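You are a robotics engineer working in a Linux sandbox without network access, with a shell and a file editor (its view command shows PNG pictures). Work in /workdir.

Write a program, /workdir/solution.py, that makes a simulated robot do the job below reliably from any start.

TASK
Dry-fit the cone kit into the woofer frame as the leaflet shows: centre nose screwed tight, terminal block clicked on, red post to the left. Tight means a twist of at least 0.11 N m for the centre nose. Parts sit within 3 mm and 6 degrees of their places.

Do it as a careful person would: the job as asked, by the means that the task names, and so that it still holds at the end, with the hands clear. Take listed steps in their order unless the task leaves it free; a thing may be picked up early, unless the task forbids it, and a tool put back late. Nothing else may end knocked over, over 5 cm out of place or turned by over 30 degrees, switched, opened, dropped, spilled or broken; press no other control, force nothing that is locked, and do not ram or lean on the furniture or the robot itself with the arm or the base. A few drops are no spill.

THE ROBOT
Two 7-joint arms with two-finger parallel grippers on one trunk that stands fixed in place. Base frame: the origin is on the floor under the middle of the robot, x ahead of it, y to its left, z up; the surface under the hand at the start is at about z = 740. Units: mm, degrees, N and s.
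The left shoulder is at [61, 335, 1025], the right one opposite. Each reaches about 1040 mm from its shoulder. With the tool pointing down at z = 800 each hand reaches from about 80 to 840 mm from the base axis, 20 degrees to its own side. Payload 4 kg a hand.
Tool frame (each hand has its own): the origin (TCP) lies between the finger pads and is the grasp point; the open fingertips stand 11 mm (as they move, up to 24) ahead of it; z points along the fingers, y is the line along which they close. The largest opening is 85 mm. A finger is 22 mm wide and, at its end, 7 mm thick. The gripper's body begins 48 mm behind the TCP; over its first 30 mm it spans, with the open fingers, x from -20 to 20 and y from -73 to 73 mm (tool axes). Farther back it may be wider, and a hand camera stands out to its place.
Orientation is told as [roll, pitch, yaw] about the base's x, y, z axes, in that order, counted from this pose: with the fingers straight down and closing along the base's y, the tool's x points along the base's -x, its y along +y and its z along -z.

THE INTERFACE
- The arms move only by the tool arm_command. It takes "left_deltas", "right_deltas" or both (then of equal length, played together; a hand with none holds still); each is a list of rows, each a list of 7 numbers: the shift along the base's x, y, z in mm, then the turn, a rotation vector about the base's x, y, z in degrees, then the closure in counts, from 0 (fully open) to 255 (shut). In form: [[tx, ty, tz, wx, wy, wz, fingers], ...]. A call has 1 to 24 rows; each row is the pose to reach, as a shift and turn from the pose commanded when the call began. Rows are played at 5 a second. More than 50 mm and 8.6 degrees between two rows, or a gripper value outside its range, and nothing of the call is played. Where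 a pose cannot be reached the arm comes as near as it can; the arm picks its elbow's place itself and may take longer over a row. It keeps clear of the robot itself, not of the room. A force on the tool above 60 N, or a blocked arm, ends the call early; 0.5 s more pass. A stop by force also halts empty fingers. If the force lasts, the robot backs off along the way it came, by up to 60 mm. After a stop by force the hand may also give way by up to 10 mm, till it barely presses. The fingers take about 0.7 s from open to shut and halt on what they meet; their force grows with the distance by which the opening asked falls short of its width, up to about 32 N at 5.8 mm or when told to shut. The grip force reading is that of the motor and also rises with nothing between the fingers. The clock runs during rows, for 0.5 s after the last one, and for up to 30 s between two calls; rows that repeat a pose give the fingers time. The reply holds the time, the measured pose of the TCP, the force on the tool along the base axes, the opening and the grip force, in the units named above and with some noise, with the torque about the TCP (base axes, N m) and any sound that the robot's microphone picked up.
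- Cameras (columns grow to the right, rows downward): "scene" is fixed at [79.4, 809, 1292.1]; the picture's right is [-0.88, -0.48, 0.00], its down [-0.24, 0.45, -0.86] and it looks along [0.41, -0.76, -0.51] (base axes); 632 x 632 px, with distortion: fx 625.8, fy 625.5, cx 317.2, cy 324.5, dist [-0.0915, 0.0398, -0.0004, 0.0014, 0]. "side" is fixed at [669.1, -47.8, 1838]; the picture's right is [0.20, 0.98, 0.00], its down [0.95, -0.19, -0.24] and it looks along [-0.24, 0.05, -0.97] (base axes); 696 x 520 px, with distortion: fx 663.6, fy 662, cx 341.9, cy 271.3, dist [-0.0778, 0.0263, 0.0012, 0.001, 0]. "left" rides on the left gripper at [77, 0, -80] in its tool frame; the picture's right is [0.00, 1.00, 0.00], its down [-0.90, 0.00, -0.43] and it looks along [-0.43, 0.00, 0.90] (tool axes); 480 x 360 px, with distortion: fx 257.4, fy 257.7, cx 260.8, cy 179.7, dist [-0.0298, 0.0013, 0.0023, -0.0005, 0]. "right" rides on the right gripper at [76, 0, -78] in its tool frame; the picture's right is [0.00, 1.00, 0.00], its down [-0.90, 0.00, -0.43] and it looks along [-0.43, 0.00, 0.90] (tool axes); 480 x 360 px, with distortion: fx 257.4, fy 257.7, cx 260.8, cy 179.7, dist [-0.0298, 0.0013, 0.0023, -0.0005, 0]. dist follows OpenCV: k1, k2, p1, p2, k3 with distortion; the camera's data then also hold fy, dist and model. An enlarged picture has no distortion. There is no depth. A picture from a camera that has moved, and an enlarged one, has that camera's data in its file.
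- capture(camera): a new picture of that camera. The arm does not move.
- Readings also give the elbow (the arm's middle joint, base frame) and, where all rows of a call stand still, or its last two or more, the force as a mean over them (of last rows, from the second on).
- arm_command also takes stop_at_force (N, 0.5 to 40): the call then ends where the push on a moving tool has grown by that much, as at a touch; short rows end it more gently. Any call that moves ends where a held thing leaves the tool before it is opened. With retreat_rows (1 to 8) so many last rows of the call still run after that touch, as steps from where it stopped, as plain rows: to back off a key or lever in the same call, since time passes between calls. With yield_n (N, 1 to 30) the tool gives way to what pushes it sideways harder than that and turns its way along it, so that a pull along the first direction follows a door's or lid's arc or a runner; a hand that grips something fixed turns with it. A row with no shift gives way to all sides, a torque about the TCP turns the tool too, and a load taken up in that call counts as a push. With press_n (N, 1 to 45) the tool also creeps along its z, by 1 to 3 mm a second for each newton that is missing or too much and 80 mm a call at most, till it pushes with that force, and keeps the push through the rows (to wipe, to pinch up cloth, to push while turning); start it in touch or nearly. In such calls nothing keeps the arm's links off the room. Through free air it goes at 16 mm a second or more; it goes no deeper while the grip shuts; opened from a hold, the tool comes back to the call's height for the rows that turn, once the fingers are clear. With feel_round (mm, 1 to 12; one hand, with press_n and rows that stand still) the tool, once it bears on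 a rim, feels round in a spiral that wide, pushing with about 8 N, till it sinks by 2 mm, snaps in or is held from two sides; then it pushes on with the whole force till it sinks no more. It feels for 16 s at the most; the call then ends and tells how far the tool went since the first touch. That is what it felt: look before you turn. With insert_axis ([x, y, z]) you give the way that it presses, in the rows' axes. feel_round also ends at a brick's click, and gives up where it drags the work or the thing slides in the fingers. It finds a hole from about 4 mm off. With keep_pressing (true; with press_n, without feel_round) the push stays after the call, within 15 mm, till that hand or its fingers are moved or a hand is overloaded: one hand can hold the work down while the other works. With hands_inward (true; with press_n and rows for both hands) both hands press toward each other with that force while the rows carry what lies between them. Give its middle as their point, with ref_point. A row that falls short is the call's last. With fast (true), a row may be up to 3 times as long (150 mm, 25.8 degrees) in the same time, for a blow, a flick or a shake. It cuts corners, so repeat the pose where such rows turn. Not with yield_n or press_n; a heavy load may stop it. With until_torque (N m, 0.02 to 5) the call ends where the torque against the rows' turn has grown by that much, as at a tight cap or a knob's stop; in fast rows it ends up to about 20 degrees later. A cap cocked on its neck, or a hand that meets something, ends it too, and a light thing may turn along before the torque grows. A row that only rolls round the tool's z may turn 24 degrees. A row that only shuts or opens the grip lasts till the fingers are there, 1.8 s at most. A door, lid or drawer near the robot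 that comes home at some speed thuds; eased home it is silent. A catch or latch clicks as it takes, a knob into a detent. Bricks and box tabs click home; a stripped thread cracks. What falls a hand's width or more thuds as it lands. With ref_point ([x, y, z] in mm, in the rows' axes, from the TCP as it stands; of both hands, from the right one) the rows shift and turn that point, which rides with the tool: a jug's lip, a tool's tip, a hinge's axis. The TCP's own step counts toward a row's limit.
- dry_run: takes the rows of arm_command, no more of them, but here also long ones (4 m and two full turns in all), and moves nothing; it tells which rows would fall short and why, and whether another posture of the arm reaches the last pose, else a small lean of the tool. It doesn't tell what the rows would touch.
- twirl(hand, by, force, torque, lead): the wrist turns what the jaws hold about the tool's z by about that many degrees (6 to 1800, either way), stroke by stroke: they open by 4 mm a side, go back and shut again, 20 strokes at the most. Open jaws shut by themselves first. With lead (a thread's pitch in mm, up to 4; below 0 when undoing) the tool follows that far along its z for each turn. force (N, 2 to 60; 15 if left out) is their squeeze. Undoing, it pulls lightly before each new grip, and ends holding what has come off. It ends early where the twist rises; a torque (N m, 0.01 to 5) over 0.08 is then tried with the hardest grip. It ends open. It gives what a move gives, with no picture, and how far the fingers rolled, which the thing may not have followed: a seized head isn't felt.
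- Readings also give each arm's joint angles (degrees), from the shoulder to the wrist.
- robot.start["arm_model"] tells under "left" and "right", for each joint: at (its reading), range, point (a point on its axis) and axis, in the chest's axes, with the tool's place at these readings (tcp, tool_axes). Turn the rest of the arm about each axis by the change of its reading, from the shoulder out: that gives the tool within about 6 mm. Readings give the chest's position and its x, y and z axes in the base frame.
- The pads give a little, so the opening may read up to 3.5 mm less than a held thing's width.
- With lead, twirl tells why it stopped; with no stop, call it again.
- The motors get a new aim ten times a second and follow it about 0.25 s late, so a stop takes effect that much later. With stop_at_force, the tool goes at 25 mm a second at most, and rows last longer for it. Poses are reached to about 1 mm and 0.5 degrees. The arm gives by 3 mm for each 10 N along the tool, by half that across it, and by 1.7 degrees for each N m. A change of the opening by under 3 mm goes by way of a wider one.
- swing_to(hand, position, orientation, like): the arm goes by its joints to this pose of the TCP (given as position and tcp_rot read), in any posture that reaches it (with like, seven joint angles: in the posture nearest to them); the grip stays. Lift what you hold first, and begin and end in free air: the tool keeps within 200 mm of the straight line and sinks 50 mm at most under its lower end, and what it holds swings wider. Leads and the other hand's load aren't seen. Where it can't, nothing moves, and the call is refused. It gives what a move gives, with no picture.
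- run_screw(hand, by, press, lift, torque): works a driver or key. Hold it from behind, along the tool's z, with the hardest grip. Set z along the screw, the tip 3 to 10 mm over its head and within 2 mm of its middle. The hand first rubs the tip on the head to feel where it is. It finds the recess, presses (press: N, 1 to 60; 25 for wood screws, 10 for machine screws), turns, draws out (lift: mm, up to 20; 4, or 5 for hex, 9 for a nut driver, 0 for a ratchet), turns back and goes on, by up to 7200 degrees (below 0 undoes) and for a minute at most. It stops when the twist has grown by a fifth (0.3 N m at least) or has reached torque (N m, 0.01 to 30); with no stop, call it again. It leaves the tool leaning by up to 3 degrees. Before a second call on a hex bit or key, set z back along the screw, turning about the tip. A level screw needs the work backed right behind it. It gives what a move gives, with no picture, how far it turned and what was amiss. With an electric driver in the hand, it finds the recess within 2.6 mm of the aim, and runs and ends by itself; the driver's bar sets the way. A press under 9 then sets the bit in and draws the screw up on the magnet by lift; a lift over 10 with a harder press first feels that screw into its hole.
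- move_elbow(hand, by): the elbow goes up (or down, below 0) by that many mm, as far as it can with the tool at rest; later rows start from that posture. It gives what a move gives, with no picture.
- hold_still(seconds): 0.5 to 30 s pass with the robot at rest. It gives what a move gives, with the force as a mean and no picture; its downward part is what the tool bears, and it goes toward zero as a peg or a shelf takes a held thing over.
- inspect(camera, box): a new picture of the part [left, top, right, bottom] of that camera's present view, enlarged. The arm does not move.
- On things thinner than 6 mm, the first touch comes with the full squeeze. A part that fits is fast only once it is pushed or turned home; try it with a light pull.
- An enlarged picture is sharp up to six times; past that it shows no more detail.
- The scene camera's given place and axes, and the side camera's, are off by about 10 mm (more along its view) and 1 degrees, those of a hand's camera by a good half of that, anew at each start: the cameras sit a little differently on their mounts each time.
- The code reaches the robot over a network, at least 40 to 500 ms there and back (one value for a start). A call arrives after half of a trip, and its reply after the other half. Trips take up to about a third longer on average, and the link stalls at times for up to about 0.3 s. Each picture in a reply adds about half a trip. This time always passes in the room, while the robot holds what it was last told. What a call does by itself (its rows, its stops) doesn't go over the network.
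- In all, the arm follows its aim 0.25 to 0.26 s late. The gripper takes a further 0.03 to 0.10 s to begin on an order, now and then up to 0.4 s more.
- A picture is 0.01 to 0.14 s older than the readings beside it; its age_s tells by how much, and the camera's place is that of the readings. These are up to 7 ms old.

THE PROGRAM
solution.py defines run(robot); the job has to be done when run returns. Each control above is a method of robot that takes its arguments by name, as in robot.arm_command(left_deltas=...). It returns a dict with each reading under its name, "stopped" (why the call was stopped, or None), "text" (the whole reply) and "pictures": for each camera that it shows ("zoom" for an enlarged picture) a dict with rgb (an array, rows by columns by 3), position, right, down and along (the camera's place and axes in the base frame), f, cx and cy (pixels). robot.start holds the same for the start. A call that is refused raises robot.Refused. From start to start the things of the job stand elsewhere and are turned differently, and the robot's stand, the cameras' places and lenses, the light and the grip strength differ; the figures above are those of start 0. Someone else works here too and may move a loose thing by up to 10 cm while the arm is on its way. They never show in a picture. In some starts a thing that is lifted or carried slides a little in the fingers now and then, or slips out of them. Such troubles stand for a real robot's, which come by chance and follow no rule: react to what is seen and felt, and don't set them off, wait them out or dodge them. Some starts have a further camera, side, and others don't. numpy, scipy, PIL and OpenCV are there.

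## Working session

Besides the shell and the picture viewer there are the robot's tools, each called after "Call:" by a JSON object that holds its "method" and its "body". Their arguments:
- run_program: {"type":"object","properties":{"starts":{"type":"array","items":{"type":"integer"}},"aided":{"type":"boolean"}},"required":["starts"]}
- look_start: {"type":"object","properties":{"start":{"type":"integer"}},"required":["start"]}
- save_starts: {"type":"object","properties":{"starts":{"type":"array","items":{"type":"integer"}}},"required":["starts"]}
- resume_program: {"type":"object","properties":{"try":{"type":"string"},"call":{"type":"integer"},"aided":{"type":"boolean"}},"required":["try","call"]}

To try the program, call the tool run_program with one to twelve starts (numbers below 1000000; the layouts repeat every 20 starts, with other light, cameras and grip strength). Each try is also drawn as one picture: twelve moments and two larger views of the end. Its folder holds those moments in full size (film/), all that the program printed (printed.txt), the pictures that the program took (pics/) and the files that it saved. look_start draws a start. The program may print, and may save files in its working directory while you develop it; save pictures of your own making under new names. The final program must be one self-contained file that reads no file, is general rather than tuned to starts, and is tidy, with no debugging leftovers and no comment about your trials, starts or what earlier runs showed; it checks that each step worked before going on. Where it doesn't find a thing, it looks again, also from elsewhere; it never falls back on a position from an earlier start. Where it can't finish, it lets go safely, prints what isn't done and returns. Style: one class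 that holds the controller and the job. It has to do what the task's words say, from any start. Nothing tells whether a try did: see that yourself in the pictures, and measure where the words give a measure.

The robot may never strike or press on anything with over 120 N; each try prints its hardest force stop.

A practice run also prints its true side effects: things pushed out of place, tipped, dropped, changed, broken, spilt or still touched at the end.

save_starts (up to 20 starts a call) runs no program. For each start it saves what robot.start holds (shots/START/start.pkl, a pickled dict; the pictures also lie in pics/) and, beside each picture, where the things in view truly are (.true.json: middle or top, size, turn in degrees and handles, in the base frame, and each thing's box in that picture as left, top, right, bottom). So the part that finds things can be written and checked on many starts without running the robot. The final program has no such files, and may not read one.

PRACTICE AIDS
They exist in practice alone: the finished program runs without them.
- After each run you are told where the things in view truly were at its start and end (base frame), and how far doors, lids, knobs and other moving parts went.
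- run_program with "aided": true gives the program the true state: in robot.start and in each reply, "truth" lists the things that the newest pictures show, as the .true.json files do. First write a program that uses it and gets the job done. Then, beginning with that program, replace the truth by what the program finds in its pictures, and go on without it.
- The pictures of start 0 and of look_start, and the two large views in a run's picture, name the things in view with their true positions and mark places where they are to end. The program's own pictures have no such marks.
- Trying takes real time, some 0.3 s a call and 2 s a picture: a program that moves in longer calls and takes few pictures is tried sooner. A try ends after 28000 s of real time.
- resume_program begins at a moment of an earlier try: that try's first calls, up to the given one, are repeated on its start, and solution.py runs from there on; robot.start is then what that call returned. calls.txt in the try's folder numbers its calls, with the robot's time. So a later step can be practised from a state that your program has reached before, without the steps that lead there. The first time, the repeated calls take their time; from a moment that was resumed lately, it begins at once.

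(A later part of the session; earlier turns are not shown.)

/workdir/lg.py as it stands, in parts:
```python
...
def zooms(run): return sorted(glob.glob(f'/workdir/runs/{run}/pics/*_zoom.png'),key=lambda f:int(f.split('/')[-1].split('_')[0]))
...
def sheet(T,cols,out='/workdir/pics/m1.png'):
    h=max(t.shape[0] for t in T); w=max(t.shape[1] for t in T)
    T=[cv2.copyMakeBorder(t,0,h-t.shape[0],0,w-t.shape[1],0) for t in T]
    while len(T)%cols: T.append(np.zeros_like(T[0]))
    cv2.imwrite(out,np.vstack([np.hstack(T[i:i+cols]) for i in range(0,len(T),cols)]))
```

Call:
{"method": "run_program", "body": {"starts": [214,215,216,217,218,219,209,210,211,212,213,208]}}

```text
start 214: the program ran to its end; ended at 718 s after 303 calls; force stops 0; side effects: none; picture: runs/028_start214/film.png
truly, at the start (base frame, mm): voice coil middle [655.0, 150.0, 769.0], turned 162.0 degrees; spider ring middle [487.0, 264.0, 746.0], turned -12.0 degrees; woofer cone middle [686.0, 359.0, 755.0], turned 19.0 degrees; treble cone middle [674.0, -115.0, 750.0], turned 71.0 degrees; gasket arc middle [541.0, -100.0, 745.0], turned 86.0 degrees; gasket arc middle [566.0, -268.0, 745.0], turned 85.0 degrees; gasket arc middle [560.0, -354.0, 745.0], turned 176.0 degrees; gasket arc middle [407.0, -115.0, 745.0], turned 104.0 degrees; centre nose middle [467.0, -100.0, 760.0], turned 19.0 degrees; terminal block middle [673.0, -365.0, 750.0], turned -19.0 degrees; woofer frame middle [516.0, 60.0, 782.0], turned -90.0 degrees
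truly, at the end (base frame, mm): voice coil middle [530.0, 60.0, 781.0], turned 161.0 degrees; spider ring middle [530.0, 59.0, 782.0], turned -13.0 degrees; woofer cone middle [529.0, 60.0, 803.0], turned 19.0 degrees; treble cone middle [530.0, 59.0, 814.0], turned 70.0 degrees; gasket arc middle [532.0, 121.0, 820.0], turned -1.0 degrees; gasket arc middle [468.0, 60.0, 820.0], turned 89.0 degrees; gasket arc middle [529.0, -3.0, 820.0], turned 179.0 degrees; gasket arc middle [592.0, 58.0, 820.0], turned -91.0 degrees; centre nose middle [530.0, 60.0, 833.0], turned -38.0 degrees; terminal block middle [434.0, 61.0, 822.0], turned -91.0 degrees; bezel ring middle [410.0, 620.0, 755.0], turned -90.0 degrees; round grille middle [510.0, 620.0, 744.0], turned -90.0 degrees; torn driver middle [610.0, 620.0, 754.0], turned -90.0 degrees; driver middle [490.0, 720.0, 754.0], turned -90.0 degrees
   => MISSED 659.9 [] [-375.  143.]
The woofer is dry-fitted.

start 215: the program ran to its end; ended at 639 s after 288 calls; force stops 0; side effects: none; picture: runs/028_start215/film.png
truly, at the start (base frame, mm): voice coil middle [443.0, 105.0, 769.0], turned -135.0 degrees; spider ring middle [567.0, 84.0, 746.0], turned 145.0 degrees; woofer cone middle [493.0, 252.0, 755.0], turned 92.0 degrees; treble cone middle [614.0, -211.0, 750.0], turned -178.0 degrees; gasket arc middle [303.0, -224.0, 745.0], turned -58.0 degrees; gasket arc middle [373.0, -414.0, 745.0], turned -74.0 degrees; gasket arc middle [429.0, -288.0, 745.0], turned -167.0 degrees; gasket arc middle [578.0, -358.0, 745.0], turned -176.0 degrees; centre nose middle [423.0, -220.0, 760.0], turned 178.0 degrees; terminal block middle [597.0, -305.0, 750.0], turned 12.0 degrees; woofer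 frame middle [467.0, -90.0, 782.0], turned -90.0 degrees; leaflet middle [761.0, -140.0, 873.0], turned -91.0 degrees
truly, at the end (base frame, mm): voice coil middle [480.0, -90.0, 781.0], turned -134.0 degrees; spider ring middle [481.0, -90.0, 782.0], turned 145.0 degrees; woofer cone middle [480.0, -89.0, 803.0], turned 90.0 degrees; treble cone middle [480.0, -89.0, 814.0], turned -177.0 degrees; gasket arc middle [481.0, -28.0, 820.0], turned 0.0 degrees; gasket arc middle [542.0, -90.0, 820.0], turned -90.0 degrees; gasket arc middle [418.0, -89.0, 820.0], turned 89.0 degrees; gasket arc middle [479.0, -152.0, 820.0], turned 179.0 degrees; centre nose middle [480.0, -90.0, 833.0], turned 179.0 degrees; terminal block middle [384.0, -89.0, 822.0], turned -91.0 degrees; bezel ring middle [360.0, 470.0, 755.0], turned -90.0 degrees; round grille middle [460.0, 470.0, 744.0], turned -90.0 degrees; torn driver middle [560.0, 470.0, 754.0], turned -90.0 degrees; driver middle [440.0, 570.0, 754.0], turned -90.0 degrees; woofer frame middle [467.0, -90.0, 782.0], turned -91.0 degrees
The woofer is dry-fitted.

start 216: the program ran to its end; ended at 415 s after 203 calls; force stops 0; side effects: none; picture: runs/028_start216/film.png
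truly, at the start (base frame, mm): voice coil middle [655.0, 24.0, 769.0], turned 116.0 degrees; spider ring middle [421.0, 153.0, 746.0], turned 70.0 degrees; woofer cone middle [513.0, 335.0, 755.0], turned -57.0 degrees; treble cone middle [662.0, -138.0, 750.0], turned 65.0 degrees; gasket arc middle [377.0, 10.0, 745.0], turned 103.0 degrees; gasket arc middle [460.0, -442.0, 745.0], turned 20.0 degrees; gasket arc middle [494.0, -331.0, 745.0], turned 3.0 degrees; gasket arc middle [628.0, -406.0, 745.0], turned -18.0 degrees; centre nose middle [504.0, -164.0, 760.0], turned -10.0 degrees; terminal block middle [584.0, -259.0, 750.0], turned -153.0 degrees; woofer frame middle [516.0, 10.0, 782.0], turned -90.0 degrees
truly, at the end (base frame, mm): voice coil middle [530.0, 9.0, 781.0], turned 107.0 degrees; spider ring middle [531.0, 8.0, 782.0], turned 69.0 degrees; woofer cone middle [544.0, 213.0, 755.0], turned -56.0 degrees; treble cone middle [662.0, -138.0, 750.0], turned 65.0 degrees; gasket arc middle [377.0, 10.0, 745.0], turned 103.0 degrees; gasket arc middle [460.0, -442.0, 745.0], turned 20.0 degrees; gasket arc middle [494.0, -331.0, 745.0], turned 3.0 degrees; gasket arc middle [628.0, -406.0, 745.0], turned -18.0 degrees; centre nose middle [504.0, -164.0, 760.0], turned -10.0 degrees; terminal block middle [584.0, -259.0, 750.0], turned -153.0 degrees; bezel ring middle [410.0, 570.0, 755.0], turned -90.0 degrees; round grille middle [510.0, 570.0, 744.0], turned -90.0 degrees; torn driver middle [610.0, 570.0, 754.0], turned -90.0 degrees
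   => MISSED 207.1 [] [-464.  144.]
   => MOVED 255.2 [] [-464.  144.]
   => MISSED 266.9 [] [-464.  144.]
   => MISSED 281.2 [] [-464.  144.]
   => MISSED 295.7 [] [-464.  144.]
   => MISSED 312.1 [] [-464.  144.]
   => MISSED 330.6 [] [-464.  144.]
   => MISSED 352.5 [] [-464.  144.]
   => MISSED 378.1 [] [-464.  144.]
   => MISSED 405.9 [] [-464.  144.]
Stopped: the woofer cone could not be fitted. Not done: woofer cone, treble cone, centre nose, gasket arc, gasket arc, gasket arc, gasket arc, terminal block.

start 217: the program ran to its end; ended at 739 s after 345 calls; force stops 0; side effects: none; picture: runs/028_start217/film.png
truly, at the start (base frame, mm): voice coil middle [289.0, -109.0, 769.0], turned -52.0 degrees; spider ring middle [388.0, 221.0, 746.0], turned 55.0 degrees; woofer cone middle [565.0, 161.0, 755.0], turned -45.0 degrees; treble cone middle [638.0, -78.0, 750.0], turned -25.0 degrees; gasket arc middle [356.0, -437.0, 745.0], turned 142.0 degrees; gasket arc middle [412.0, -176.0, 745.0], turned -9.0 degrees; gasket arc middle [304.0, -203.0, 745.0], turned -83.0 degrees; gasket arc middle [643.0, -483.0, 745.0], turned -41.0 degrees; centre nose middle [596.0, -168.0, 760.0], turned -41.0 degrees; terminal block middle [576.0, -318.0, 750.0], turned -135.0 degrees; woofer frame middle [467.0, -40.0, 782.0], turned -90.0 degrees
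truly, at the end (base frame, mm): voice coil middle [480.0, -39.0, 781.0], turned -53.0 degrees; spider ring middle [480.0, -40.0, 782.0], turned 60.0 degrees; woofer cone middle [480.0, -40.0, 803.0], turned -45.0 degrees; treble cone middle [480.0, -40.0, 814.0], turned -26.0 degrees; gasket arc middle [480.0, -103.0, 820.0], turned 179.0 degrees; gasket arc middle [418.0, -39.0, 820.0], turned 90.0 degrees; gasket arc middle [543.0, -41.0, 820.0], turned -91.0 degrees; gasket arc middle [481.0, 22.0, 820.0], turned 0.0 degrees; centre nose middle [480.0, -40.0, 833.0], turned -67.0 degrees; terminal block middle [384.0, -39.0, 822.0], turned -90.0 degrees; bezel ring middle [360.0, 520.0, 755.0], turned -90.0 degrees; round grille middle [460.0, 520.0, 744.0], turned -90.0 degrees; torn driver middle [560.0, 520.0, 754.0], turned -90.0 degrees
   => (False, False) 158.7 [] [-501.  146.]
The woofer is dry-fitted.

start 218: the program ran to its end; ended at 779 s after 304 calls; force stops 0; side effects: none; picture: runs/028_start218/film.png
truly, at the start (base frame, mm): voice coil middle [306.0, 309.0, 769.0], turned 5.0 degrees; spider ring middle [322.0, 227.0, 746.0], turned -98.0 degrees; woofer cone middle [506.0, 435.0, 755.0], turned 16.0 degrees; treble cone middle [534.0, -141.0, 750.0], turned 149.0 degrees; gasket arc middle [318.0, -6.0, 745.0], turned 110.0 degrees; gasket arc middle [311.0, -194.0, 745.0], turned -134.0 degrees; gasket arc middle [430.0, -145.0, 745.0], turned 101.0 degrees; gasket arc middle [376.0, -338.0, 745.0], turned -5.0 degrees; centre nose middle [569.0, -232.0, 760.0], turned -94.0 degrees; terminal block middle [521.0, -328.0, 750.0], turned 134.0 degrees; woofer frame middle [466.0, 60.0, 782.0], turned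 -90.0 degrees; leaflet middle [730.0, 49.0, 873.0], turned -97.0 degrees; torn driver middle [560.0, 620.0, 754.0], turned -90.0 degrees; round grille middle [460.0, 620.0, 744.0], turned -90.0 degrees; bezel ring middle [360.0, 620.0, 755.0], turned -90.0 degrees
truly, at the end (base frame, mm): voice coil middle [480.0, 60.0, 781.0], turned 10.0 degrees; spider ring middle [479.0, 60.0, 782.0], turned -98.0 degrees; woofer cone middle [479.0, 61.0, 803.0], turned 18.0 degrees; treble cone middle [479.0, 61.0, 814.0], turned 148.0 degrees; gasket arc middle [477.0, 1.0, 820.0], turned 180.0 degrees; gasket arc middle [541.0, 59.0, 820.0], turned -91.0 degrees; gasket arc middle [417.0, 61.0, 820.0], turned 89.0 degrees; gasket arc middle [480.0, 123.0, 820.0], turned 0.0 degrees; centre nose middle [480.0, 60.0, 833.0], turned -96.0 degrees; terminal block middle [384.0, 62.0, 822.0], turned -91.0 degrees; bezel ring middle [360.0, 620.0, 755.0], turned -90.0 degrees; round grille middle [460.0, 620.0, 744.0], turned -90.0 degrees; torn driver middle [560.0, 620.0, 754.0], turned -90.0 degrees; driver middle [440.0, 720.0, 754.0], turned -90.0 degrees; woofer frame middle [466.0, 60.0, 782.0], turned -91.0 degrees
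The woofer is dry-fitted.

start 219: the program ran to its end; ended at 820 s after 324 calls; force stops 0; side effects: none; picture: runs/028_start219/film.png
truly, at the start (base frame, mm): voice coil middle [287.0, -40.0, 769.0], turned 144.0 degrees; spider ring middle [324.0, 275.0, 746.0], turned -130.0 degrees; woofer cone middle [552.0, 264.0, 755.0], turned -43.0 degrees; treble cone middle [630.0, -50.0, 750.0], turned -29.0 degrees; gasket arc middle [349.0, -137.0, 745.0], turned 135.0 degrees; gasket arc middle [366.0, -286.0, 745.0], turned 112.0 degrees; gasket arc middle [499.0, -85.0, 745.0], turned -56.0 degrees; gasket arc middle [545.0, -375.0, 745.0], turned 32.0 degrees; centre nose middle [618.0, -220.0, 760.0], turned 39.0 degrees; terminal block middle [601.0, -163.0, 750.0], turned 107.0 degrees; woofer frame middle [466.0, 60.0, 782.0], turned -90.0 degrees
truly, at the end (base frame, mm): voice coil middle [479.0, 60.0, 781.0], turned 144.0 degrees; spider ring middle [480.0, 59.0, 782.0], turned -130.0 degrees; woofer cone middle [479.0, 60.0, 803.0], turned -44.0 degrees; treble cone middle [480.0, 60.0, 814.0], turned -28.0 degrees; gasket arc middle [480.0, -2.0, 820.0], turned -179.0 degrees; gasket arc middle [417.0, 60.0, 820.0], turned 90.0 degrees; gasket arc middle [542.0, 59.0, 820.0], turned -91.0 degrees; gasket arc middle [480.0, 121.0, 820.0], turned 0.0 degrees; centre nose middle [479.0, 60.0, 833.0], turned 21.0 degrees; terminal block middle [383.0, 60.0, 822.0], turned -90.0 degrees; bezel ring middle [360.0, 620.0, 755.0], turned -90.0 degrees; round grille middle [460.0, 620.0, 744.0], turned -90.0 degrees; torn driver middle [560.0, 620.0, 754.0], turned -90.0 degrees; driver middle [440.0, 720.0, 754.0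], turned -90.0 degrees; woofer frame middle [466.0, 60.0, 782.0], turned -90.0 degrees
   => MOVED 325.1 [] [-398.  151.]
The woofer is dry-fitted.

start 209: the program ran to its end; ended at 729 s after 318 calls; force stops 0; side effects: none; picture: runs/028_start209/film.png
truly, at the start (base frame, mm): voice coil middle [315.0, 287.0, 769.0], turned -98.0 degrees; spider ring middle [376.0, 404.0, 746.0], turned -37.0 degrees; woofer cone middle [488.0, 245.0, 755.0], turned 105.0 degrees; treble cone middle [617.0, -57.0, 750.0], turned 106.0 degrees; gasket arc middle [445.0, -251.0, 745.0], turned 10.0 degrees; gasket arc middle [325.0, -266.0, 745.0], turned -27.0 degrees; gasket arc middle [515.0, -84.0, 745.0], turned 46.0 degrees; gasket arc middle [564.0, -213.0, 745.0], turned 106.0 degrees; centre nose middle [710.0, -152.0, 760.0], turned 85.0 degrees; terminal block middle [681.0, -204.0, 750.0], turned -64.0 degrees; woofer frame middle [466.0, 60.0, 782.0], turned -90.0 degrees; leaflet middle [790.0, 109.0, 873.0], turned -97.0 degrees; torn driver middle [560.0, 620.0, 754.0], turned -90.0 degrees; round grille middle [460.0, 620.0, 744.0], turned -90.0 degrees; bezel ring middle [360.0, 620.0, 755.0], turned -90.0 degrees
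truly, at the end (base frame, mm): voice coil middle [479.0, 60.0, 781.0], turned -98.0 degrees; spider ring middle [480.0, 60.0, 782.0], turned -43.0 degrees; woofer cone middle [480.0, 61.0, 803.0], turned 101.0 degrees; treble cone middle [480.0, 60.0, 814.0], turned 105.0 degrees; gasket arc middle [418.0, 60.0, 820.0], turned 91.0 degrees; gasket arc middle [482.0, 122.0, 820.0], turned 0.0 degrees; gasket arc middle [542.0, 60.0, 820.0], turned -90.0 degrees; gasket arc middle [480.0, -2.0, 820.0], turned -180.0 degrees; centre nose middle [480.0, 60.0, 833.0], turned 60.0 degrees; terminal block middle [384.0, 61.0, 822.0], turned -91.0 degrees; bezel ring middle [360.0, 620.0, 755.0], turned -90.0 degrees; round grille middle [460.0, 620.0, 744.0], turned -90.0 degrees; torn driver middle [560.0, 620.0, 754.0], turned -90.0 degrees; woofer frame middle [466.0, 60.0, 782.0], turned -90.0 degrees
   => (False, False) 191.4 [] [-437.  155.]
The woofer is dry-fitted.

start 210: the program ran to its end; ended at 737 s after 311 calls; force stops 0; side effects: none; picture: runs/028_start210/film.png
truly, at the start (base frame, mm): voice coil middle [499.0, 68.0, 769.0], turned -2.0 degrees; spider ring middle [406.0, 268.0, 746.0], turned 9.0 degrees; woofer cone middle [541.0, 257.0, 755.0], turned 0.0 degrees; treble cone middle [634.0, -258.0, 750.0], turned 60.0 degrees; gasket arc middle [359.0, -267.0, 745.0], turned -73.0 degrees; gasket arc middle [594.0, -431.0, 745.0], turned -91.0 degrees; gasket arc middle [451.0, -238.0, 745.0], turned -51.0 degrees; gasket arc middle [428.0, -459.0, 745.0], turned 139.0 degrees; centre nose middle [611.0, -186.0, 760.0], turned 4.0 degrees; terminal block middle [533.0, -323.0, 750.0], turned -103.0 degrees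; woofer frame middle [466.0, -40.0, 782.0], turned -90.0 degrees; leaflet middle [799.0, 92.0, 873.0], turned -92.0 degrees
truly, at the end (base frame, mm): voice coil middle [479.0, -40.0, 781.0], turned 2.0 degrees; spider ring middle [480.0, -40.0, 782.0], turned 10.0 degrees; woofer cone middle [480.0, -40.0, 803.0], turned 0.0 degrees; treble cone middle [480.0, -40.0, 814.0], turned 59.0 degrees; gasket arc middle [480.0, 22.0, 820.0], turned 1.0 degrees; gasket arc middle [541.0, -40.0, 820.0], turned -89.0 degrees; gasket arc middle [418.0, -40.0, 820.0], turned 91.0 degrees; gasket arc middle [481.0, -102.0, 820.0], turned 180.0 degrees; centre nose middle [480.0, -40.0, 833.0], turned 8.0 degrees; terminal block middle [384.0, -40.0, 822.0], turned -90.0 degrees; bezel ring middle [360.0, 520.0, 755.0], turned -90.0 degrees; round grille middle [460.0, 520.0, 744.0], turned -90.0 degrees; torn driver middle [560.0, 520.0, 754.0], turned -90.0 degrees
   => MISSED 635.4 [] [-461.  149.]
The woofer is dry-fitted.

start 211: the program ran to its end; ended at 486 s after 234 calls; force stops 0; side effects: none; picture: runs/028_start211/film.png
truly, at the start (base frame, mm): voice coil middle [412.0, 182.0, 769.0], turned -105.0 degrees; spider ring middle [339.0, 482.0, 746.0], turned 157.0 degrees; woofer cone middle [542.0, 311.0, 755.0], turned 62.0 degrees; treble cone middle [598.0, -122.0, 750.0], turned 82.0 degrees; gasket arc middle [312.0, 226.0, 745.0], turned 113.0 degrees; gasket arc middle [304.0, -159.0, 745.0], turned -89.0 degrees; gasket arc middle [477.0, -245.0, 745.0], turned -52.0 degrees; gasket arc middle [454.0, -134.0, 745.0], turned 144.0 degrees; centre nose middle [527.0, -54.0, 760.0], turned -27.0 degrees; terminal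 block middle [552.0, -187.0, 750.0], turned 23.0 degrees; woofer frame middle [466.0, 60.0, 782.0], turned -90.0 degrees
truly, at the end (base frame, mm): voice coil middle [480.0, 60.0, 781.0], turned -105.0 degrees; spider ring middle [480.0, 60.0, 782.0], turned 161.0 degrees; woofer cone middle [480.0, 61.0, 803.0], turned 63.0 degrees; treble cone middle [480.0, 60.0, 814.0], turned 83.0 degrees; gasket arc middle [312.0, 226.0, 745.0], turned 113.0 degrees; gasket arc middle [304.0, -159.0, 745.0], turned -89.0 degrees; gasket arc middle [477.0, -245.0, 745.0], turned -52.0 degrees; gasket arc middle [454.0, -134.0, 745.0], turned 144.0 degrees; centre nose middle [538.0, -97.0, 752.0], turned -14.0 degrees; terminal block middle [552.0, -187.0, 750.0], turned 23.0 degrees; bezel ring middle [360.0, 620.0, 755.0], turned -90.0 degrees; round grille middle [460.0, 620.0, 744.0], turned -90.0 degrees; torn driver middle [560.0, 620.0, 754.0], turned -90.0 degrees; driver middle [440.0, 720.0, 754.0], turned -90.0 degrees; woofer frame middle [466.0, 60.0, 782.0], turned -90.0 degrees
   => MISSED 278.8 [] [-358.  142.]
   => MISSED 303.4 [] [-358.  142.]
   => MISSED 323.7 [] [-358.  142.]
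   => MISSED 347.1 [] [-358.  142.]
   => MISSED 363.1 [] [-358.  142.]
   => MISSED 378.9 [] [-358.  142.]
   => MISSED 400.8 [] [-358.  142.]
   => MISSED 426.1 [] [-358.  142.]
   => MISSED 446.2 [] [-358.  142.]
Stopped: the centre nose could not be fitted. Not done: centre nose, gasket arc, gasket arc, gasket arc, gasket arc, terminal block.

start 212: the program ran to its end; ended at 687 s after 312 calls; force stops 0; side effects: none; picture: runs/028_start212/film.png
truly, at the start (base frame, mm): voice coil middle [577.0, 84.0, 769.0], turned 122.0 degrees; spider ring middle [287.0, 215.0, 746.0], turned -3.0 degrees; woofer cone middle [550.0, 320.0, 755.0], turned 27.0 degrees; treble cone middle [482.0, -185.0, 750.0], turned -121.0 degrees; gasket arc middle [562.0, -163.0, 745.0], turned 78.0 degrees; gasket arc middle [534.0, -356.0, 745.0], turned 95.0 degrees; gasket arc middle [385.0, -270.0, 745.0], turned -154.0 degrees; gasket arc middle [277.0, -295.0, 745.0], turned -104.0 degrees; centre nose middle [512.0, -262.0, 760.0], turned -141.0 degrees; terminal block middle [645.0, -294.0, 750.0], turned -162.0 degrees; woofer frame middle [417.0, -40.0, 782.0], turned -90.0 degrees; leaflet middle [734.0, -23.0, 873.0], turned -90.0 degrees
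truly, at the end (base frame, mm): voice coil middle [430.0, -38.0, 781.0], turned 124.0 degrees; spider ring middle [430.0, -39.0, 782.0], turned -4.0 degrees; woofer cone middle [430.0, -38.0, 803.0], turned 24.0 degrees; treble cone middle [430.0, -39.0, 814.0], turned -125.0 degrees; gasket arc middle [492.0, -41.0, 820.0], turned -91.0 degrees; gasket arc middle [369.0, -38.0, 820.0], turned 88.0 degrees; gasket arc middle [429.0, -100.0, 820.0], turned 178.0 degrees; gasket arc middle [432.0, 23.0, 820.0], turned -2.0 degrees; centre nose middle [430.0, -39.0, 833.0], turned -136.0 degrees; terminal block middle [334.0, -37.0, 822.0], turned -91.0 degrees; round grille middle [410.0, 520.0, 744.0], turned -90.0 degrees; bezel ring middle [310.0, 520.0, 755.0], turned -90.0 degrees; torn driver middle [510.0, 520.0, 754.0], turned -90.0 degrees; driver middle [390.0, 620.0, 754.0], turned -90.0 degrees
   => MISSED 169.1 [] [-487.  144.]
The woofer is dry-fitted.

start 213: the program ran to its end; ended at 780 s after 329 calls; force stops 0; side effects: none; picture: runs/028_start213/film.png
truly, at the start (base frame, mm): voice coil middle [456.0, 306.0, 769.0], turned 67.0 degrees; spider ring middle [432.0, 398.0, 746.0], turned 28.0 degrees; woofer cone middle [593.0, 213.0, 755.0], turned -154.0 degrees; treble cone middle [585.0, -122.0, 750.0], turned -177.0 degrees; gasket arc middle [623.0, -265.0, 745.0], turned 95.0 degrees; gasket arc middle [398.0, -398.0, 745.0], turned 9.0 degrees; gasket arc middle [363.0, -273.0, 745.0], turned 83.0 degrees; gasket arc middle [793.0, -289.0, 745.0], turned 164.0 degrees; centre nose middle [541.0, -177.0, 760.0], turned -85.0 degrees; terminal block middle [670.0, -388.0, 750.0], turned 78.0 degrees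; woofer frame middle [516.0, 10.0, 782.0], turned -90.0 degrees
truly, at the end (base frame, mm): voice coil middle [529.0, 10.0, 781.0], turned 67.0 degrees; spider ring middle [530.0, 10.0, 782.0], turned 28.0 degrees; woofer cone middle [529.0, 10.0, 803.0], turned -154.0 degrees; treble cone middle [530.0, 10.0, 814.0], turned -177.0 degrees; gasket arc middle [530.0, -52.0, 820.0], turned -179.0 degrees; gasket arc middle [531.0, 71.0, 820.0], turned 1.0 degrees; gasket arc middle [468.0, 8.0, 820.0], turned 91.0 degrees; gasket arc middle [592.0, 10.0, 820.0], turned -90.0 degrees; centre nose middle [530.0, 10.0, 833.0], turned -101.0 degrees; terminal block middle [434.0, 9.0, 822.0], turned -90.0 degrees; bezel ring middle [410.0, 570.0, 755.0], turned -90.0 degrees; round grille middle [510.0, 570.0, 744.0], turned -90.0 degrees; torn driver middle [610.0, 570.0, 754.0], turned -90.0 degrees; driver middle [490.0, 670.0, 754.0], turned -90.0 degrees
The woofer is dry-fitted.

start 208: the program ran to its end; ended at 698 s after 320 calls; force stops 0; side effects: none; picture: runs/028_start208/film.png
truly, at the start (base frame, mm): voice coil middle [549.0, 216.0, 769.0], turned -137.0 degrees; spider ring middle [311.0, 338.0, 746.0], turned 2.0 degrees; woofer cone middle [475.0, 370.0, 755.0], turned -158.0 degrees; treble cone middle [577.0, -20.0, 750.0], turned 116.0 degrees; gasket arc middle [277.0, 121.0, 745.0], turned -107.0 degrees; gasket arc middle [413.0, -399.0, 745.0], turned -79.0 degrees; gasket arc middle [471.0, -84.0, 745.0], turned 160.0 degrees; gasket arc middle [314.0, -120.0, 745.0], turned 70.0 degrees; centre nose middle [527.0, -217.0, 760.0], turned -19.0 degrees; terminal block middle [393.0, -237.0, 750.0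], turned 86.0 degrees; woofer frame middle [416.0, 60.0, 782.0], turned -90.0 degrees; leaflet middle [759.0, 13.0, 873.0], turned -93.0 degrees; torn driver middle [510.0, 620.0, 754.0], turned -90.0 degrees
truly, at the end (base frame, mm): voice coil middle [429.0, 60.0, 781.0], turned -133.0 degrees; spider ring middle [430.0, 60.0, 782.0], turned 2.0 degrees; woofer cone middle [430.0, 59.0, 803.0], turned -160.0 degrees; treble cone middle [430.0, 60.0, 814.0], turned 117.0 degrees; gasket arc middle [430.0, 121.0, 820.0], turned 1.0 degrees; gasket arc middle [492.0, 60.0, 820.0], turned -90.0 degrees; gasket arc middle [430.0, -2.0, 820.0], turned 179.0 degrees; gasket arc middle [367.0, 60.0, 820.0], turned 90.0 degrees; centre nose middle [430.0, 60.0, 833.0], turned -30.0 degrees; terminal block middle [334.0, 60.0, 822.0], turned -91.0 degrees; round grille middle [410.0, 620.0, 744.0], turned -90.0 degrees; bezel ring middle [310.0, 620.0, 755.0], turned -90.0 degrees; torn driver middle [510.0, 620.0, 754.0], turned -90.0 degrees; driver middle [390.0, 720.0, 754.0], turned -90.0 degrees; woofer frame middle [416.0, 60.0, 782.0], turned -90.0 degrees
The woofer is dry-fitted.
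```

```bash
cd /workdir; ls runs/028_start216; sed -n '/^woofer/,$p' runs/028_start216/dbg.txt | cut -c1-220 | head -60; echo ------; sed -n '/^centre/,$p' runs/028_start211/dbg.txt | cut -c1-220 | head -50
```

```text
calls.txt
dbg.txt
film
film.png
log.pkl
pics
printed.txt
solution.py
woofer cone left t 201.8 at [514. 336. 801. 270.  -0.   0.] grip [  0.   0.  34. -90.   0.   0.] room 193 look q0.58 [ 0.5 -0.8] #27
   blocked [514.5 334.5 772.6 270.   -0.2   0.1] [514.9 335.1 769.2] stopped in row 6 (left hand): the force on the tool changed by as much as was asked; the commanded pose now lies on the row's line, as far along as the
   => MISSED 207.1 [] [-464.  144.]
   search woofer cone [514. 336. 735.] [(array([514., 336.]), 0, 0, 1.0)] #28
woofer cone left t 221.6 at [514. 336. 801.  60.  -0.   0.] grip [ 0.  0. 34. 60.  0.  0.] room 168 look q0.54 [-0.3 -0.1] #29
   squeeze 3.0 32.2 5.9   squeeze 7.5 32.2 15.2   hand 32.2 q0.31 [ 0.4 -0. ] -0.0 [] #30
   set down [478. 237. 735.] 0.0 [array([-0., -0., 37., 60., -0.,  0.])] 235.9
   down 249.2 [-0.9 -0.4 -0.2  0.1 -0.2  0.2] [0.9, 40.9, -17.4, 109.4, 21.9, 33.1, 86.9] 32.2 stopped in row 9 (left hand): the force on the tool changed 
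   => MOVED 255.2 [] [-464.  144.]
   search woofer cone [477. 236. 772.] [(array([478., 237.]), 0, 0, 1.0)] #32
woofer cone left t 264.8 at [478. 237. 801.  45.   0.   0.] grip [ 0.  0. 34. 45.  0.  0.] room 98 look q0.00 [0. 0.] #33
   => MISSED 266.9 [] [-464.  144.]
   search woofer cone [478. 237. 735.] [(array([544., 213.]), 0, 0, 0.97)] #34
woofer cone left t 275.8 at [544. 213. 801.  45.  -0.  -0.] grip [ 0.  0. 34. 45.  0.  0.] room 64 look q0.52 [-0.1  0.8] #35
   blocked [544.3 213.4 772.4  44.8  -0.1  -0.1] [544.  213.5 769.2] stopped in row 6 (left hand): the force on the tool changed by as much as was asked; the commanded pose now lies on the row's line, as far along as the
   => MISSED 281.2 [] [-464.  144.]
   search woofer cone [544. 213. 735.] [(array([544., 213.]), 0, 0, 1.0)] #36
woofer cone left t 290.4 at [544. 214. 801.  90.  -0.  -0.] grip [ 0.  0. 34. 90.  0.  0.] room 41 look q0.47 [-0.7 -0.6] #37
   blocked [543.9 212.6 772.4  89.9  -0.3  -0.1] [543.7 212.8 769.2] stopped in row 6 (left hand): the force on the tool changed by as much as was asked; the commanded pose now lies on the row's line, as far along as the
   => MISSED 295.7 [] [-464.  144.]
   search woofer cone [544. 213. 735.] [(array([544., 214.]), 0, 0, 0.99)] #38
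woofer cone left t 306.8 at [545. 213. 801. 135.  -0.   0.] grip [  0.   0.  34. 135.   0.   0.] room 73 look q0.57 [-0.6 -1. ] #39
   blocked [543.1 212.8 772.4 134.8  -0.4   0.1] [543.8 212.6 769.2] stopped in row 6 (left hand): the force on the tool changed by as much as was asked; the commanded pose now lies on the row's line, as far along as the
   => MISSED 312.1 [] [-464.  144.]
   search woofer cone [544. 214. 735.] [(array([544., 214.]), 0, 0, 0.99)] #40
woofer cone left t 325.3 at [544. 214. 800. 180.  -0.   0.] grip [   0.    0.   34. -180.    0.    0.] room 70 look q0.57 [ 0.3 -1.3] #41
   blocked [543.1 213.  772.3 180.   -0.3   0. ] [544.2 212.3 769.2] stopped in row 6 (left hand): the force on the tool changed by as much as was asked; the commanded pose now lies on the row's line, as far along as the
   => MISSED 330.6 [] [-464.  144.]
   search woofer cone [544. 214. 735.] [(array([544., 214.]), 0, 0, 1.0)] #42
woofer cone left t 347.2 at [544. 214. 800. 225.  -0.   0.] grip [   0.    0.   34. -135.    0.    0.] room 77 look q0.62 [ 0.5 -1.2] #43
   blocked [544.1 212.9 772.5 225.1  -0.3   0. ] [544.8 212.3 769.2] stopped in row 6 (left hand): the force on the tool changed by as much as was asked; the commanded pose now lies on the row's line, as far along as the
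   => MISSED 352.5 [] [-464.  144.]
   search woofer cone [544. 214. 735.] [(array([544., 214.]), 0, 0, 1.0)] #44
woofer cone left t 372.7 at [544. 214. 801. 270.  -0.  -0.] grip [  0.   0.  34. -90.   0.   0.] room 78 look q0.63 [ 0.9 -1. ] #45
   blocked [545.8 212.5 772.4 270.2  -0.1   0.1] [545.2 212.6 769.2] stopped in row 6 (left hand): the force on the tool changed by as much as was asked; the commanded pose now lies on the row's line, as far along as the
   => MISSED 378.1 [] [-464.  144.]
   search woofer cone [544. 214. 735.] [(array([544., 214.]), 0, 0, 1.0)] #46
woofer cone left t 400.6 at [545. 214. 801. 315.  -0.   0.] grip [  0.   0.  34. -45.   0.   0.] room 73 look q0.57 [0.8 0.1] #47
   blocked [546.  214.2 772.6 315.3  -0.3   0.2] [545.2 213.6 769.2] stopped in row 6 (left hand): the force on the tool changed by as much as was asked; the commanded pose now lies on the row's line, as far along as the
   => MISSED 405.9 [] [-464.  144.]
Stopped: the woofer cone could not be fitted. Not done: woofer cone, treble cone, centre nose, gasket arc, gasket arc, gasket arc, gasket arc, terminal block.
------
centre nose right t 267.9 at [ 525.  -55.  817. -240.    0.    0.] grip [  0.   0.  39. 120.   0.   0.] room 25 look q0.79 [1.1 1.4] #34
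   squeeze 3.0 22.5 9.8   STOP right 276.5 [ 526.   -52.5  885.4 -239.7   -0.2    0.2] 19.7 stopped in row 1 (right hand): the held thing left the tool; the commanded pose is now the measured one None
   => MISSED 278.8 [] [-358.  142.]
   search centre nose [525. -55. 740.] [(array([547., -35.]), 35, 1, 0.56)] #35
centre nose right t 297.6 at [ 550.  -38.  800. -145.    0.  -10.] grip [  -0.   -4.   28. -180.    0.  -10.] room 5 look q0.74 [ 1.1 -0.1] #36
   blocked [ 552.1  -38.7  787.7 -135.9    0.1  -10. ] [551.1 -38.  768.1] stopped in row 3 (right hand): the force on the tool changed by as much as was asked; the commanded pose now lies on the row's line, as far along
   => MISSED 303.4 [] [-358.  142.]
   search centre nose [547. -35. 740.] [(array([548., -33.]), 45, 1, 0.84)] #37
centre nose right t 318.6 at [ 551.  -36.  800. -135.    0.  -10.] grip [  -0.   -4.   28. -180.    0.  -10.] room 3 look q0.71 [ 0.2 -1.8] #38
   blocked [ 552.6  -38.6  787.4 -136.1    0.2  -10.3] [551.4 -37.9 768.1] stopped in row 4 (right hand): the force on the tool changed by as much as was asked; the commanded pose now lies on the row's line, as far along
   => MISSED 323.7 [] [-358.  142.]
   search centre nose [548. -33. 740.] [(array([548., -33.]), 43, 1, 0.59)] #39
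centre nose left t 342.1 at [550. -36. 800.  43.  -0.  10.] grip [ 0. -4. 28.  0.  0. 10.] room 4 look q0.69 [-0.5 -0.9] #40
   blocked [550.8 -37.3 788.6  44.4   0.   10.1] [550.1 -37.2 768.1] stopped in row 3 (left hand): the force on the tool changed by as much as was asked; the commanded pose now lies on the row's line, as far along as the
   => MISSED 347.1 [] [-358.  142.]
   search centre nose [548. -33. 740.] [(array([546., -35.]), 46, 1, 0.66)] #41
centre nose left t 358.2 at [549. -38. 800.  46.   0.  10.] grip [ 0. -4. 28.  0.  0. 10.] room 3 look q0.92 [0.9 0.5] #42
   blocked [549.9 -37.3 788.9  44.3   0.   10. ] [549.7 -37.  768.1] stopped in row 3 (left hand): the force on the tool changed by as much as was asked; the commanded pose now lies on the row's line, as far along as the
   => MISSED 363.1 [] [-358.  142.]
   search centre nose [546. -35. 740.] [(array([547., -34.]), 43, 1, 0.66)] #43
centre nose left t 373.9 at [550. -37. 800.  43.   0.  10.] grip [ 0. -4. 28.  0.  0. 10.] room 4 look q0.76 [ 0.  -0.3] #44
   blocked [550.3 -37.5 788.7  45.    0.   10. ] [549.9 -37.1 768.1] stopped in row 3 (left hand): the force on the tool changed by as much as was asked; the commanded pose now lies on the row's line, as far along as the
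   => MISSED 378.9 [] [-358.  142.]
   search centre nose [547. -34. 740.] [(array([545., -34.]), 46, 1, 0.71)] #45
centre nose left t 395.7 at [548. -37. 800. 226.   0. -10.] grip [  -0.   -4.   28. -180.    0.  -10.] room 3 look q0.74 [ 0.7 -0.8] #46
   blocked [549.4 -38.7 788.9 224.3   0.2 -10. ] [549.1 -38.2 768.1] stopped in row 3 (left hand): the force on the tool changed by as much as was asked; the commanded pose now lies on the row's line, as far along as the
   => MISSED 400.8 [] [-358.  142.]
   search centre nose [545. -34. 740.] [(array([548., -33.]), 46, 1, 0.79)] #47
centre nose right t 421.0 at [ 551.  -36.  799. -134.    0.  -10.] grip [  -0.   -4.   28. -180.    0.  -10.] room 3 look q0.71 [ 0.1 -1.8] #48
   blocked [ 551.8  -38.1  787.9 -136.3    0.3  -10. ] [551.1 -38.  768.1] stopped in row 3 (right hand): the force on the tool changed by as much as was asked; the commanded pose now lies on the row's line, as far along
   => MISSED 426.1 [] [-358.  142.]
   search centre nose [548. -33. 740.] [(array([548., -34.]), 45, 1, 0.76)] #49
centre nose right t 441.2 at [ 551.  -37.  800. -135.    0.  -10.] grip [  -0.   -4.   28. -180.    0.  -10.] room 3 look q0.71 [ 0.3 -1.1] #50
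   blocked [ 551.8  -38.2  788.1 -135.9    0.3   -9.9] [551.3 -37.8 768.1] stopped in row 3 (right hand): the force on the tool changed by as much as was asked; the commanded pose now lies on the row's line, as far along
   => MISSED 446.2 [] [-358.  142.]
   search centre nose [548. -34. 740.] [(array([548., -33.]), 45, 1, 0.82)] #51
   drag centre nose right 451.2 [548. -33.] [ 545.  -45.  766. -105.   30.    0.] 3
   in [-0.1 -0.5  0.1] [-1.9, 52.4, -29.1, 102.0, -13.6, 14.8, 74.4] [389.9, -346.4, 1285.9] False
   out 23.2 [-17.3 -67.8   2. ] [376.1, -409.1, 1289.4] False
   UNFLIP right 476.3 [-22.9, 38.1, -36.5, 109.4, -14.0, 28.3, 82.0]
   UNFLIPPED 250 482.6 [-1.8, 12.8, -16.9, 86.4, 3.8, 81.3, 74.7] None
Stopped: the centre nose could not be fitted. Not done: centre nose, gasket arc, gasket arc, gasket arc, gasket arc, terminal block.
```

```bash
cd /workdir && head -24 runs/028_start216/dbg.txt | cut -c1-200; grep -h "^MOUNT" runs/028*/dbg.txt runs/026*/printed.txt runs/022*/printed.txt | awk '{print $2,$5,$12,$14}' | tr -d '[],' | paste - - | head -40
```

```text
   ELBOW right 34.0 [ 302.4 -268.2 1360.7] 20 [283.6, -250.1, 1370.5] [ 0.5 -0.5 -0.2 -0.2  0.2 -0.1] None
   ELBOW right 42.4 [ 351.7 -382.2 1321.3] 36 [325.3, -323.5, 1353.6] [ 0.2 -0.4  1.2 -0.   0.  -0. ] None
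MOUNT right [-2.38, 6.06, -11.14, 0.29, -0.02, 0.25] FRAME [529.09, 10.53, 740.0] 0.28 0.23 [0.83, 0.68, 0.89, 0.67, 0.86]
MOUNT left [-0.16, 2.9, -12.93, -0.4, 0.07, 0.18] FRAME [529.03, 10.09, 735.35] -0.52 0.465 [0.64, 0.72, 0.84, 0.76, 0.65]
LOOSE 83.7 [('treble', 662, -139, 1.0), ('gasket', 369, 11, 1.0), ('gasket', 456, -435, 1.0), ('gasket', 492, -323, 1.0), ('gasket', 631, -399, 1.0), ('voice ', 657, 24, 0.99), ('woofer', 514, 336, 0.
voice coil left t 102.6 at [657.  24. 828. 165.   0.   0.] grip [  0.   0.  58. 165.   0.   0.] room 23 look q0.80 [-2.9  0.1] #18
   squeeze 3.0 26.6 7.6   squeeze 7.5 26.6 19.2   hand 26.6 q0.90 [-0.1  0.5] 0.0 [] #19
   frame q0.84 [ 0.  -0.9] -0.0 yaw 164 #20
   probe [0. 0.] [-0.3, 0.3, 0.0, 64.3] 26.6 
   lower [-0.1, -0.0, 0.0, 12.4] 26.6 
   check voice  q0.33 [-1.   1.8] 0.0 True frame q0.61 [1.5 0.6] -1.0 #21
   check voice  q0.77 [0.2 0.4] 0.0 True frame q0.61 [ 0.7 -1.3] -1.4 #22
   => (True, True) 143.5 [] [-464.  144.]
spider ring left t 151.0 at [423. 155. 782. 270.  -0.  -0.] grip [  0.   0.  28. -90.   0.   0.] room 59 look q0.86 [-0.1 -3.2] #23
   squeeze 3.0 32.7 6.3   squeeze 7.5 32.7 18.9   hand 32.7 q0.81 [1.2 1.4] -0.0 [] #24
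   frame q0.66 [ 0.5 -0.8] -0.2 yaw 269 #25
   probe [0. 0.] [-0.2, -0.5, -0.1, 71.9] 32.7 
   probe [0.2 0.8] [0.2, 0.5, -0.1, 63.7] 32.7 
   lower [0.0, 0.1, -0.2, 40.7] 32.7 
   lower [0.3, -0.1, 0.2, 41.7] 32.7 
   lower [-0.4, -0.4, 0.2, 37.9] 32.7 
   lower [0.5, -0.3, 0.2, 37.9] 32.7 
   check spider q0.65 [ 0.6 -0.3] -0.0 True frame q0.54 [-0.4  0.1] -1.5 #26
   => (True, True) 193.3 [] [-464.  144.]
right -0.65 740.0 0.223	left 2.54 740.0 0.212
right -1.51 740.0 0.227	left -0.46 740.0 0.251
right 0.42 740.0 0.273	left 2.4 740.0 0.294
right 1.08 740.0 0.232	left -2.98 740.0 0.26
right -12.98 740.0 0.188	left 7.09 740.0 0.261
right -1.92 740.0 0.23	left -2.79 740.0 0.243
right 5.02 740.0 0.203	left -8.15 740.0 0.28
right 0.52 740.0 0.202	left 7.01 740.0 0.256
right -11.14 740.0 0.23	left -12.93 735.35 0.465
right -3.98 740.0 0.256	left -10.18 740.0 0.314
right -6.4 740.0 0.232	left -2.97 740.0 0.306
right -1.22 740.0 0.256	left 0.11 740.0 0.31
right -4.37 740.0 0.212	left -19.67 740.0 0.222
right 8.99 740.0 0.265	left -1.59 740.0 0.233
right 11.63 740.0 0.249	left 1.07 740.0 0.206
right -4.49 740.0 0.24	left 12.42 740.0 0.225
right -10.1 740.0 0.304	left 3.76 740.0 0.267
right -3.69 740.0 0.19	left -0.2 740.0 0.254
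right -1.51 740.0 0.212	left -5.66 740.0 0.204
right -3.41 740.0 0.243	left 2.63 740.0 0.248
right -4.22 740.0 0.264	left -19.61 740.0 0.202
right 7.01 740.0 0.37	left -3.38 740.0 0.303
right 7.78 740.0 0.217	left 3.95 740.0 0.291
right 8.79 740.0 0.294	left -1.81 740.0 0.311
right -13.36 740.0 0.243	left -0.02 740.0 0.285
right -8.54 740.0 0.274	left 4.07 740.0 0.281
```

```bash
cd /workdir && ls runs/028_start211/film runs/028_start211/pics | head -40; python - <<'E'
from lg import *
r='028_start211'; T=[]
for n in (35,36,37,42):
    T.append(cv2.resize(cv2.imread(zooms(r)[n]),(600,450)))
sheet(T,2)
E
```

```text
runs/028_start211/film:
00_0s.png
01_27s.png
02_55s.png
03_86s.png
04_119s.png
05_143s.png
06_180s.png
07_212s.png
08_268s.png
09_338s.png
10_401s.png
11_486s.png

runs/028_start211/pics:
000_left.json
000_left.png
000_right.json
000_right.png
000_scene.json
000_scene.png
000_side.json
000_side.png
008_zoom.json
008_zoom.png
009_zoom.json
009_zoom.png
011_zoom.json
011_zoom.png
012_zoom.json
012_zoom.png
017_zoom.json
017_zoom.png
018_zoom.json
018_zoom.png
021_zoom.json
021_zoom.png
022_zoom.json
022_zoom.png
025_zoom.json
```

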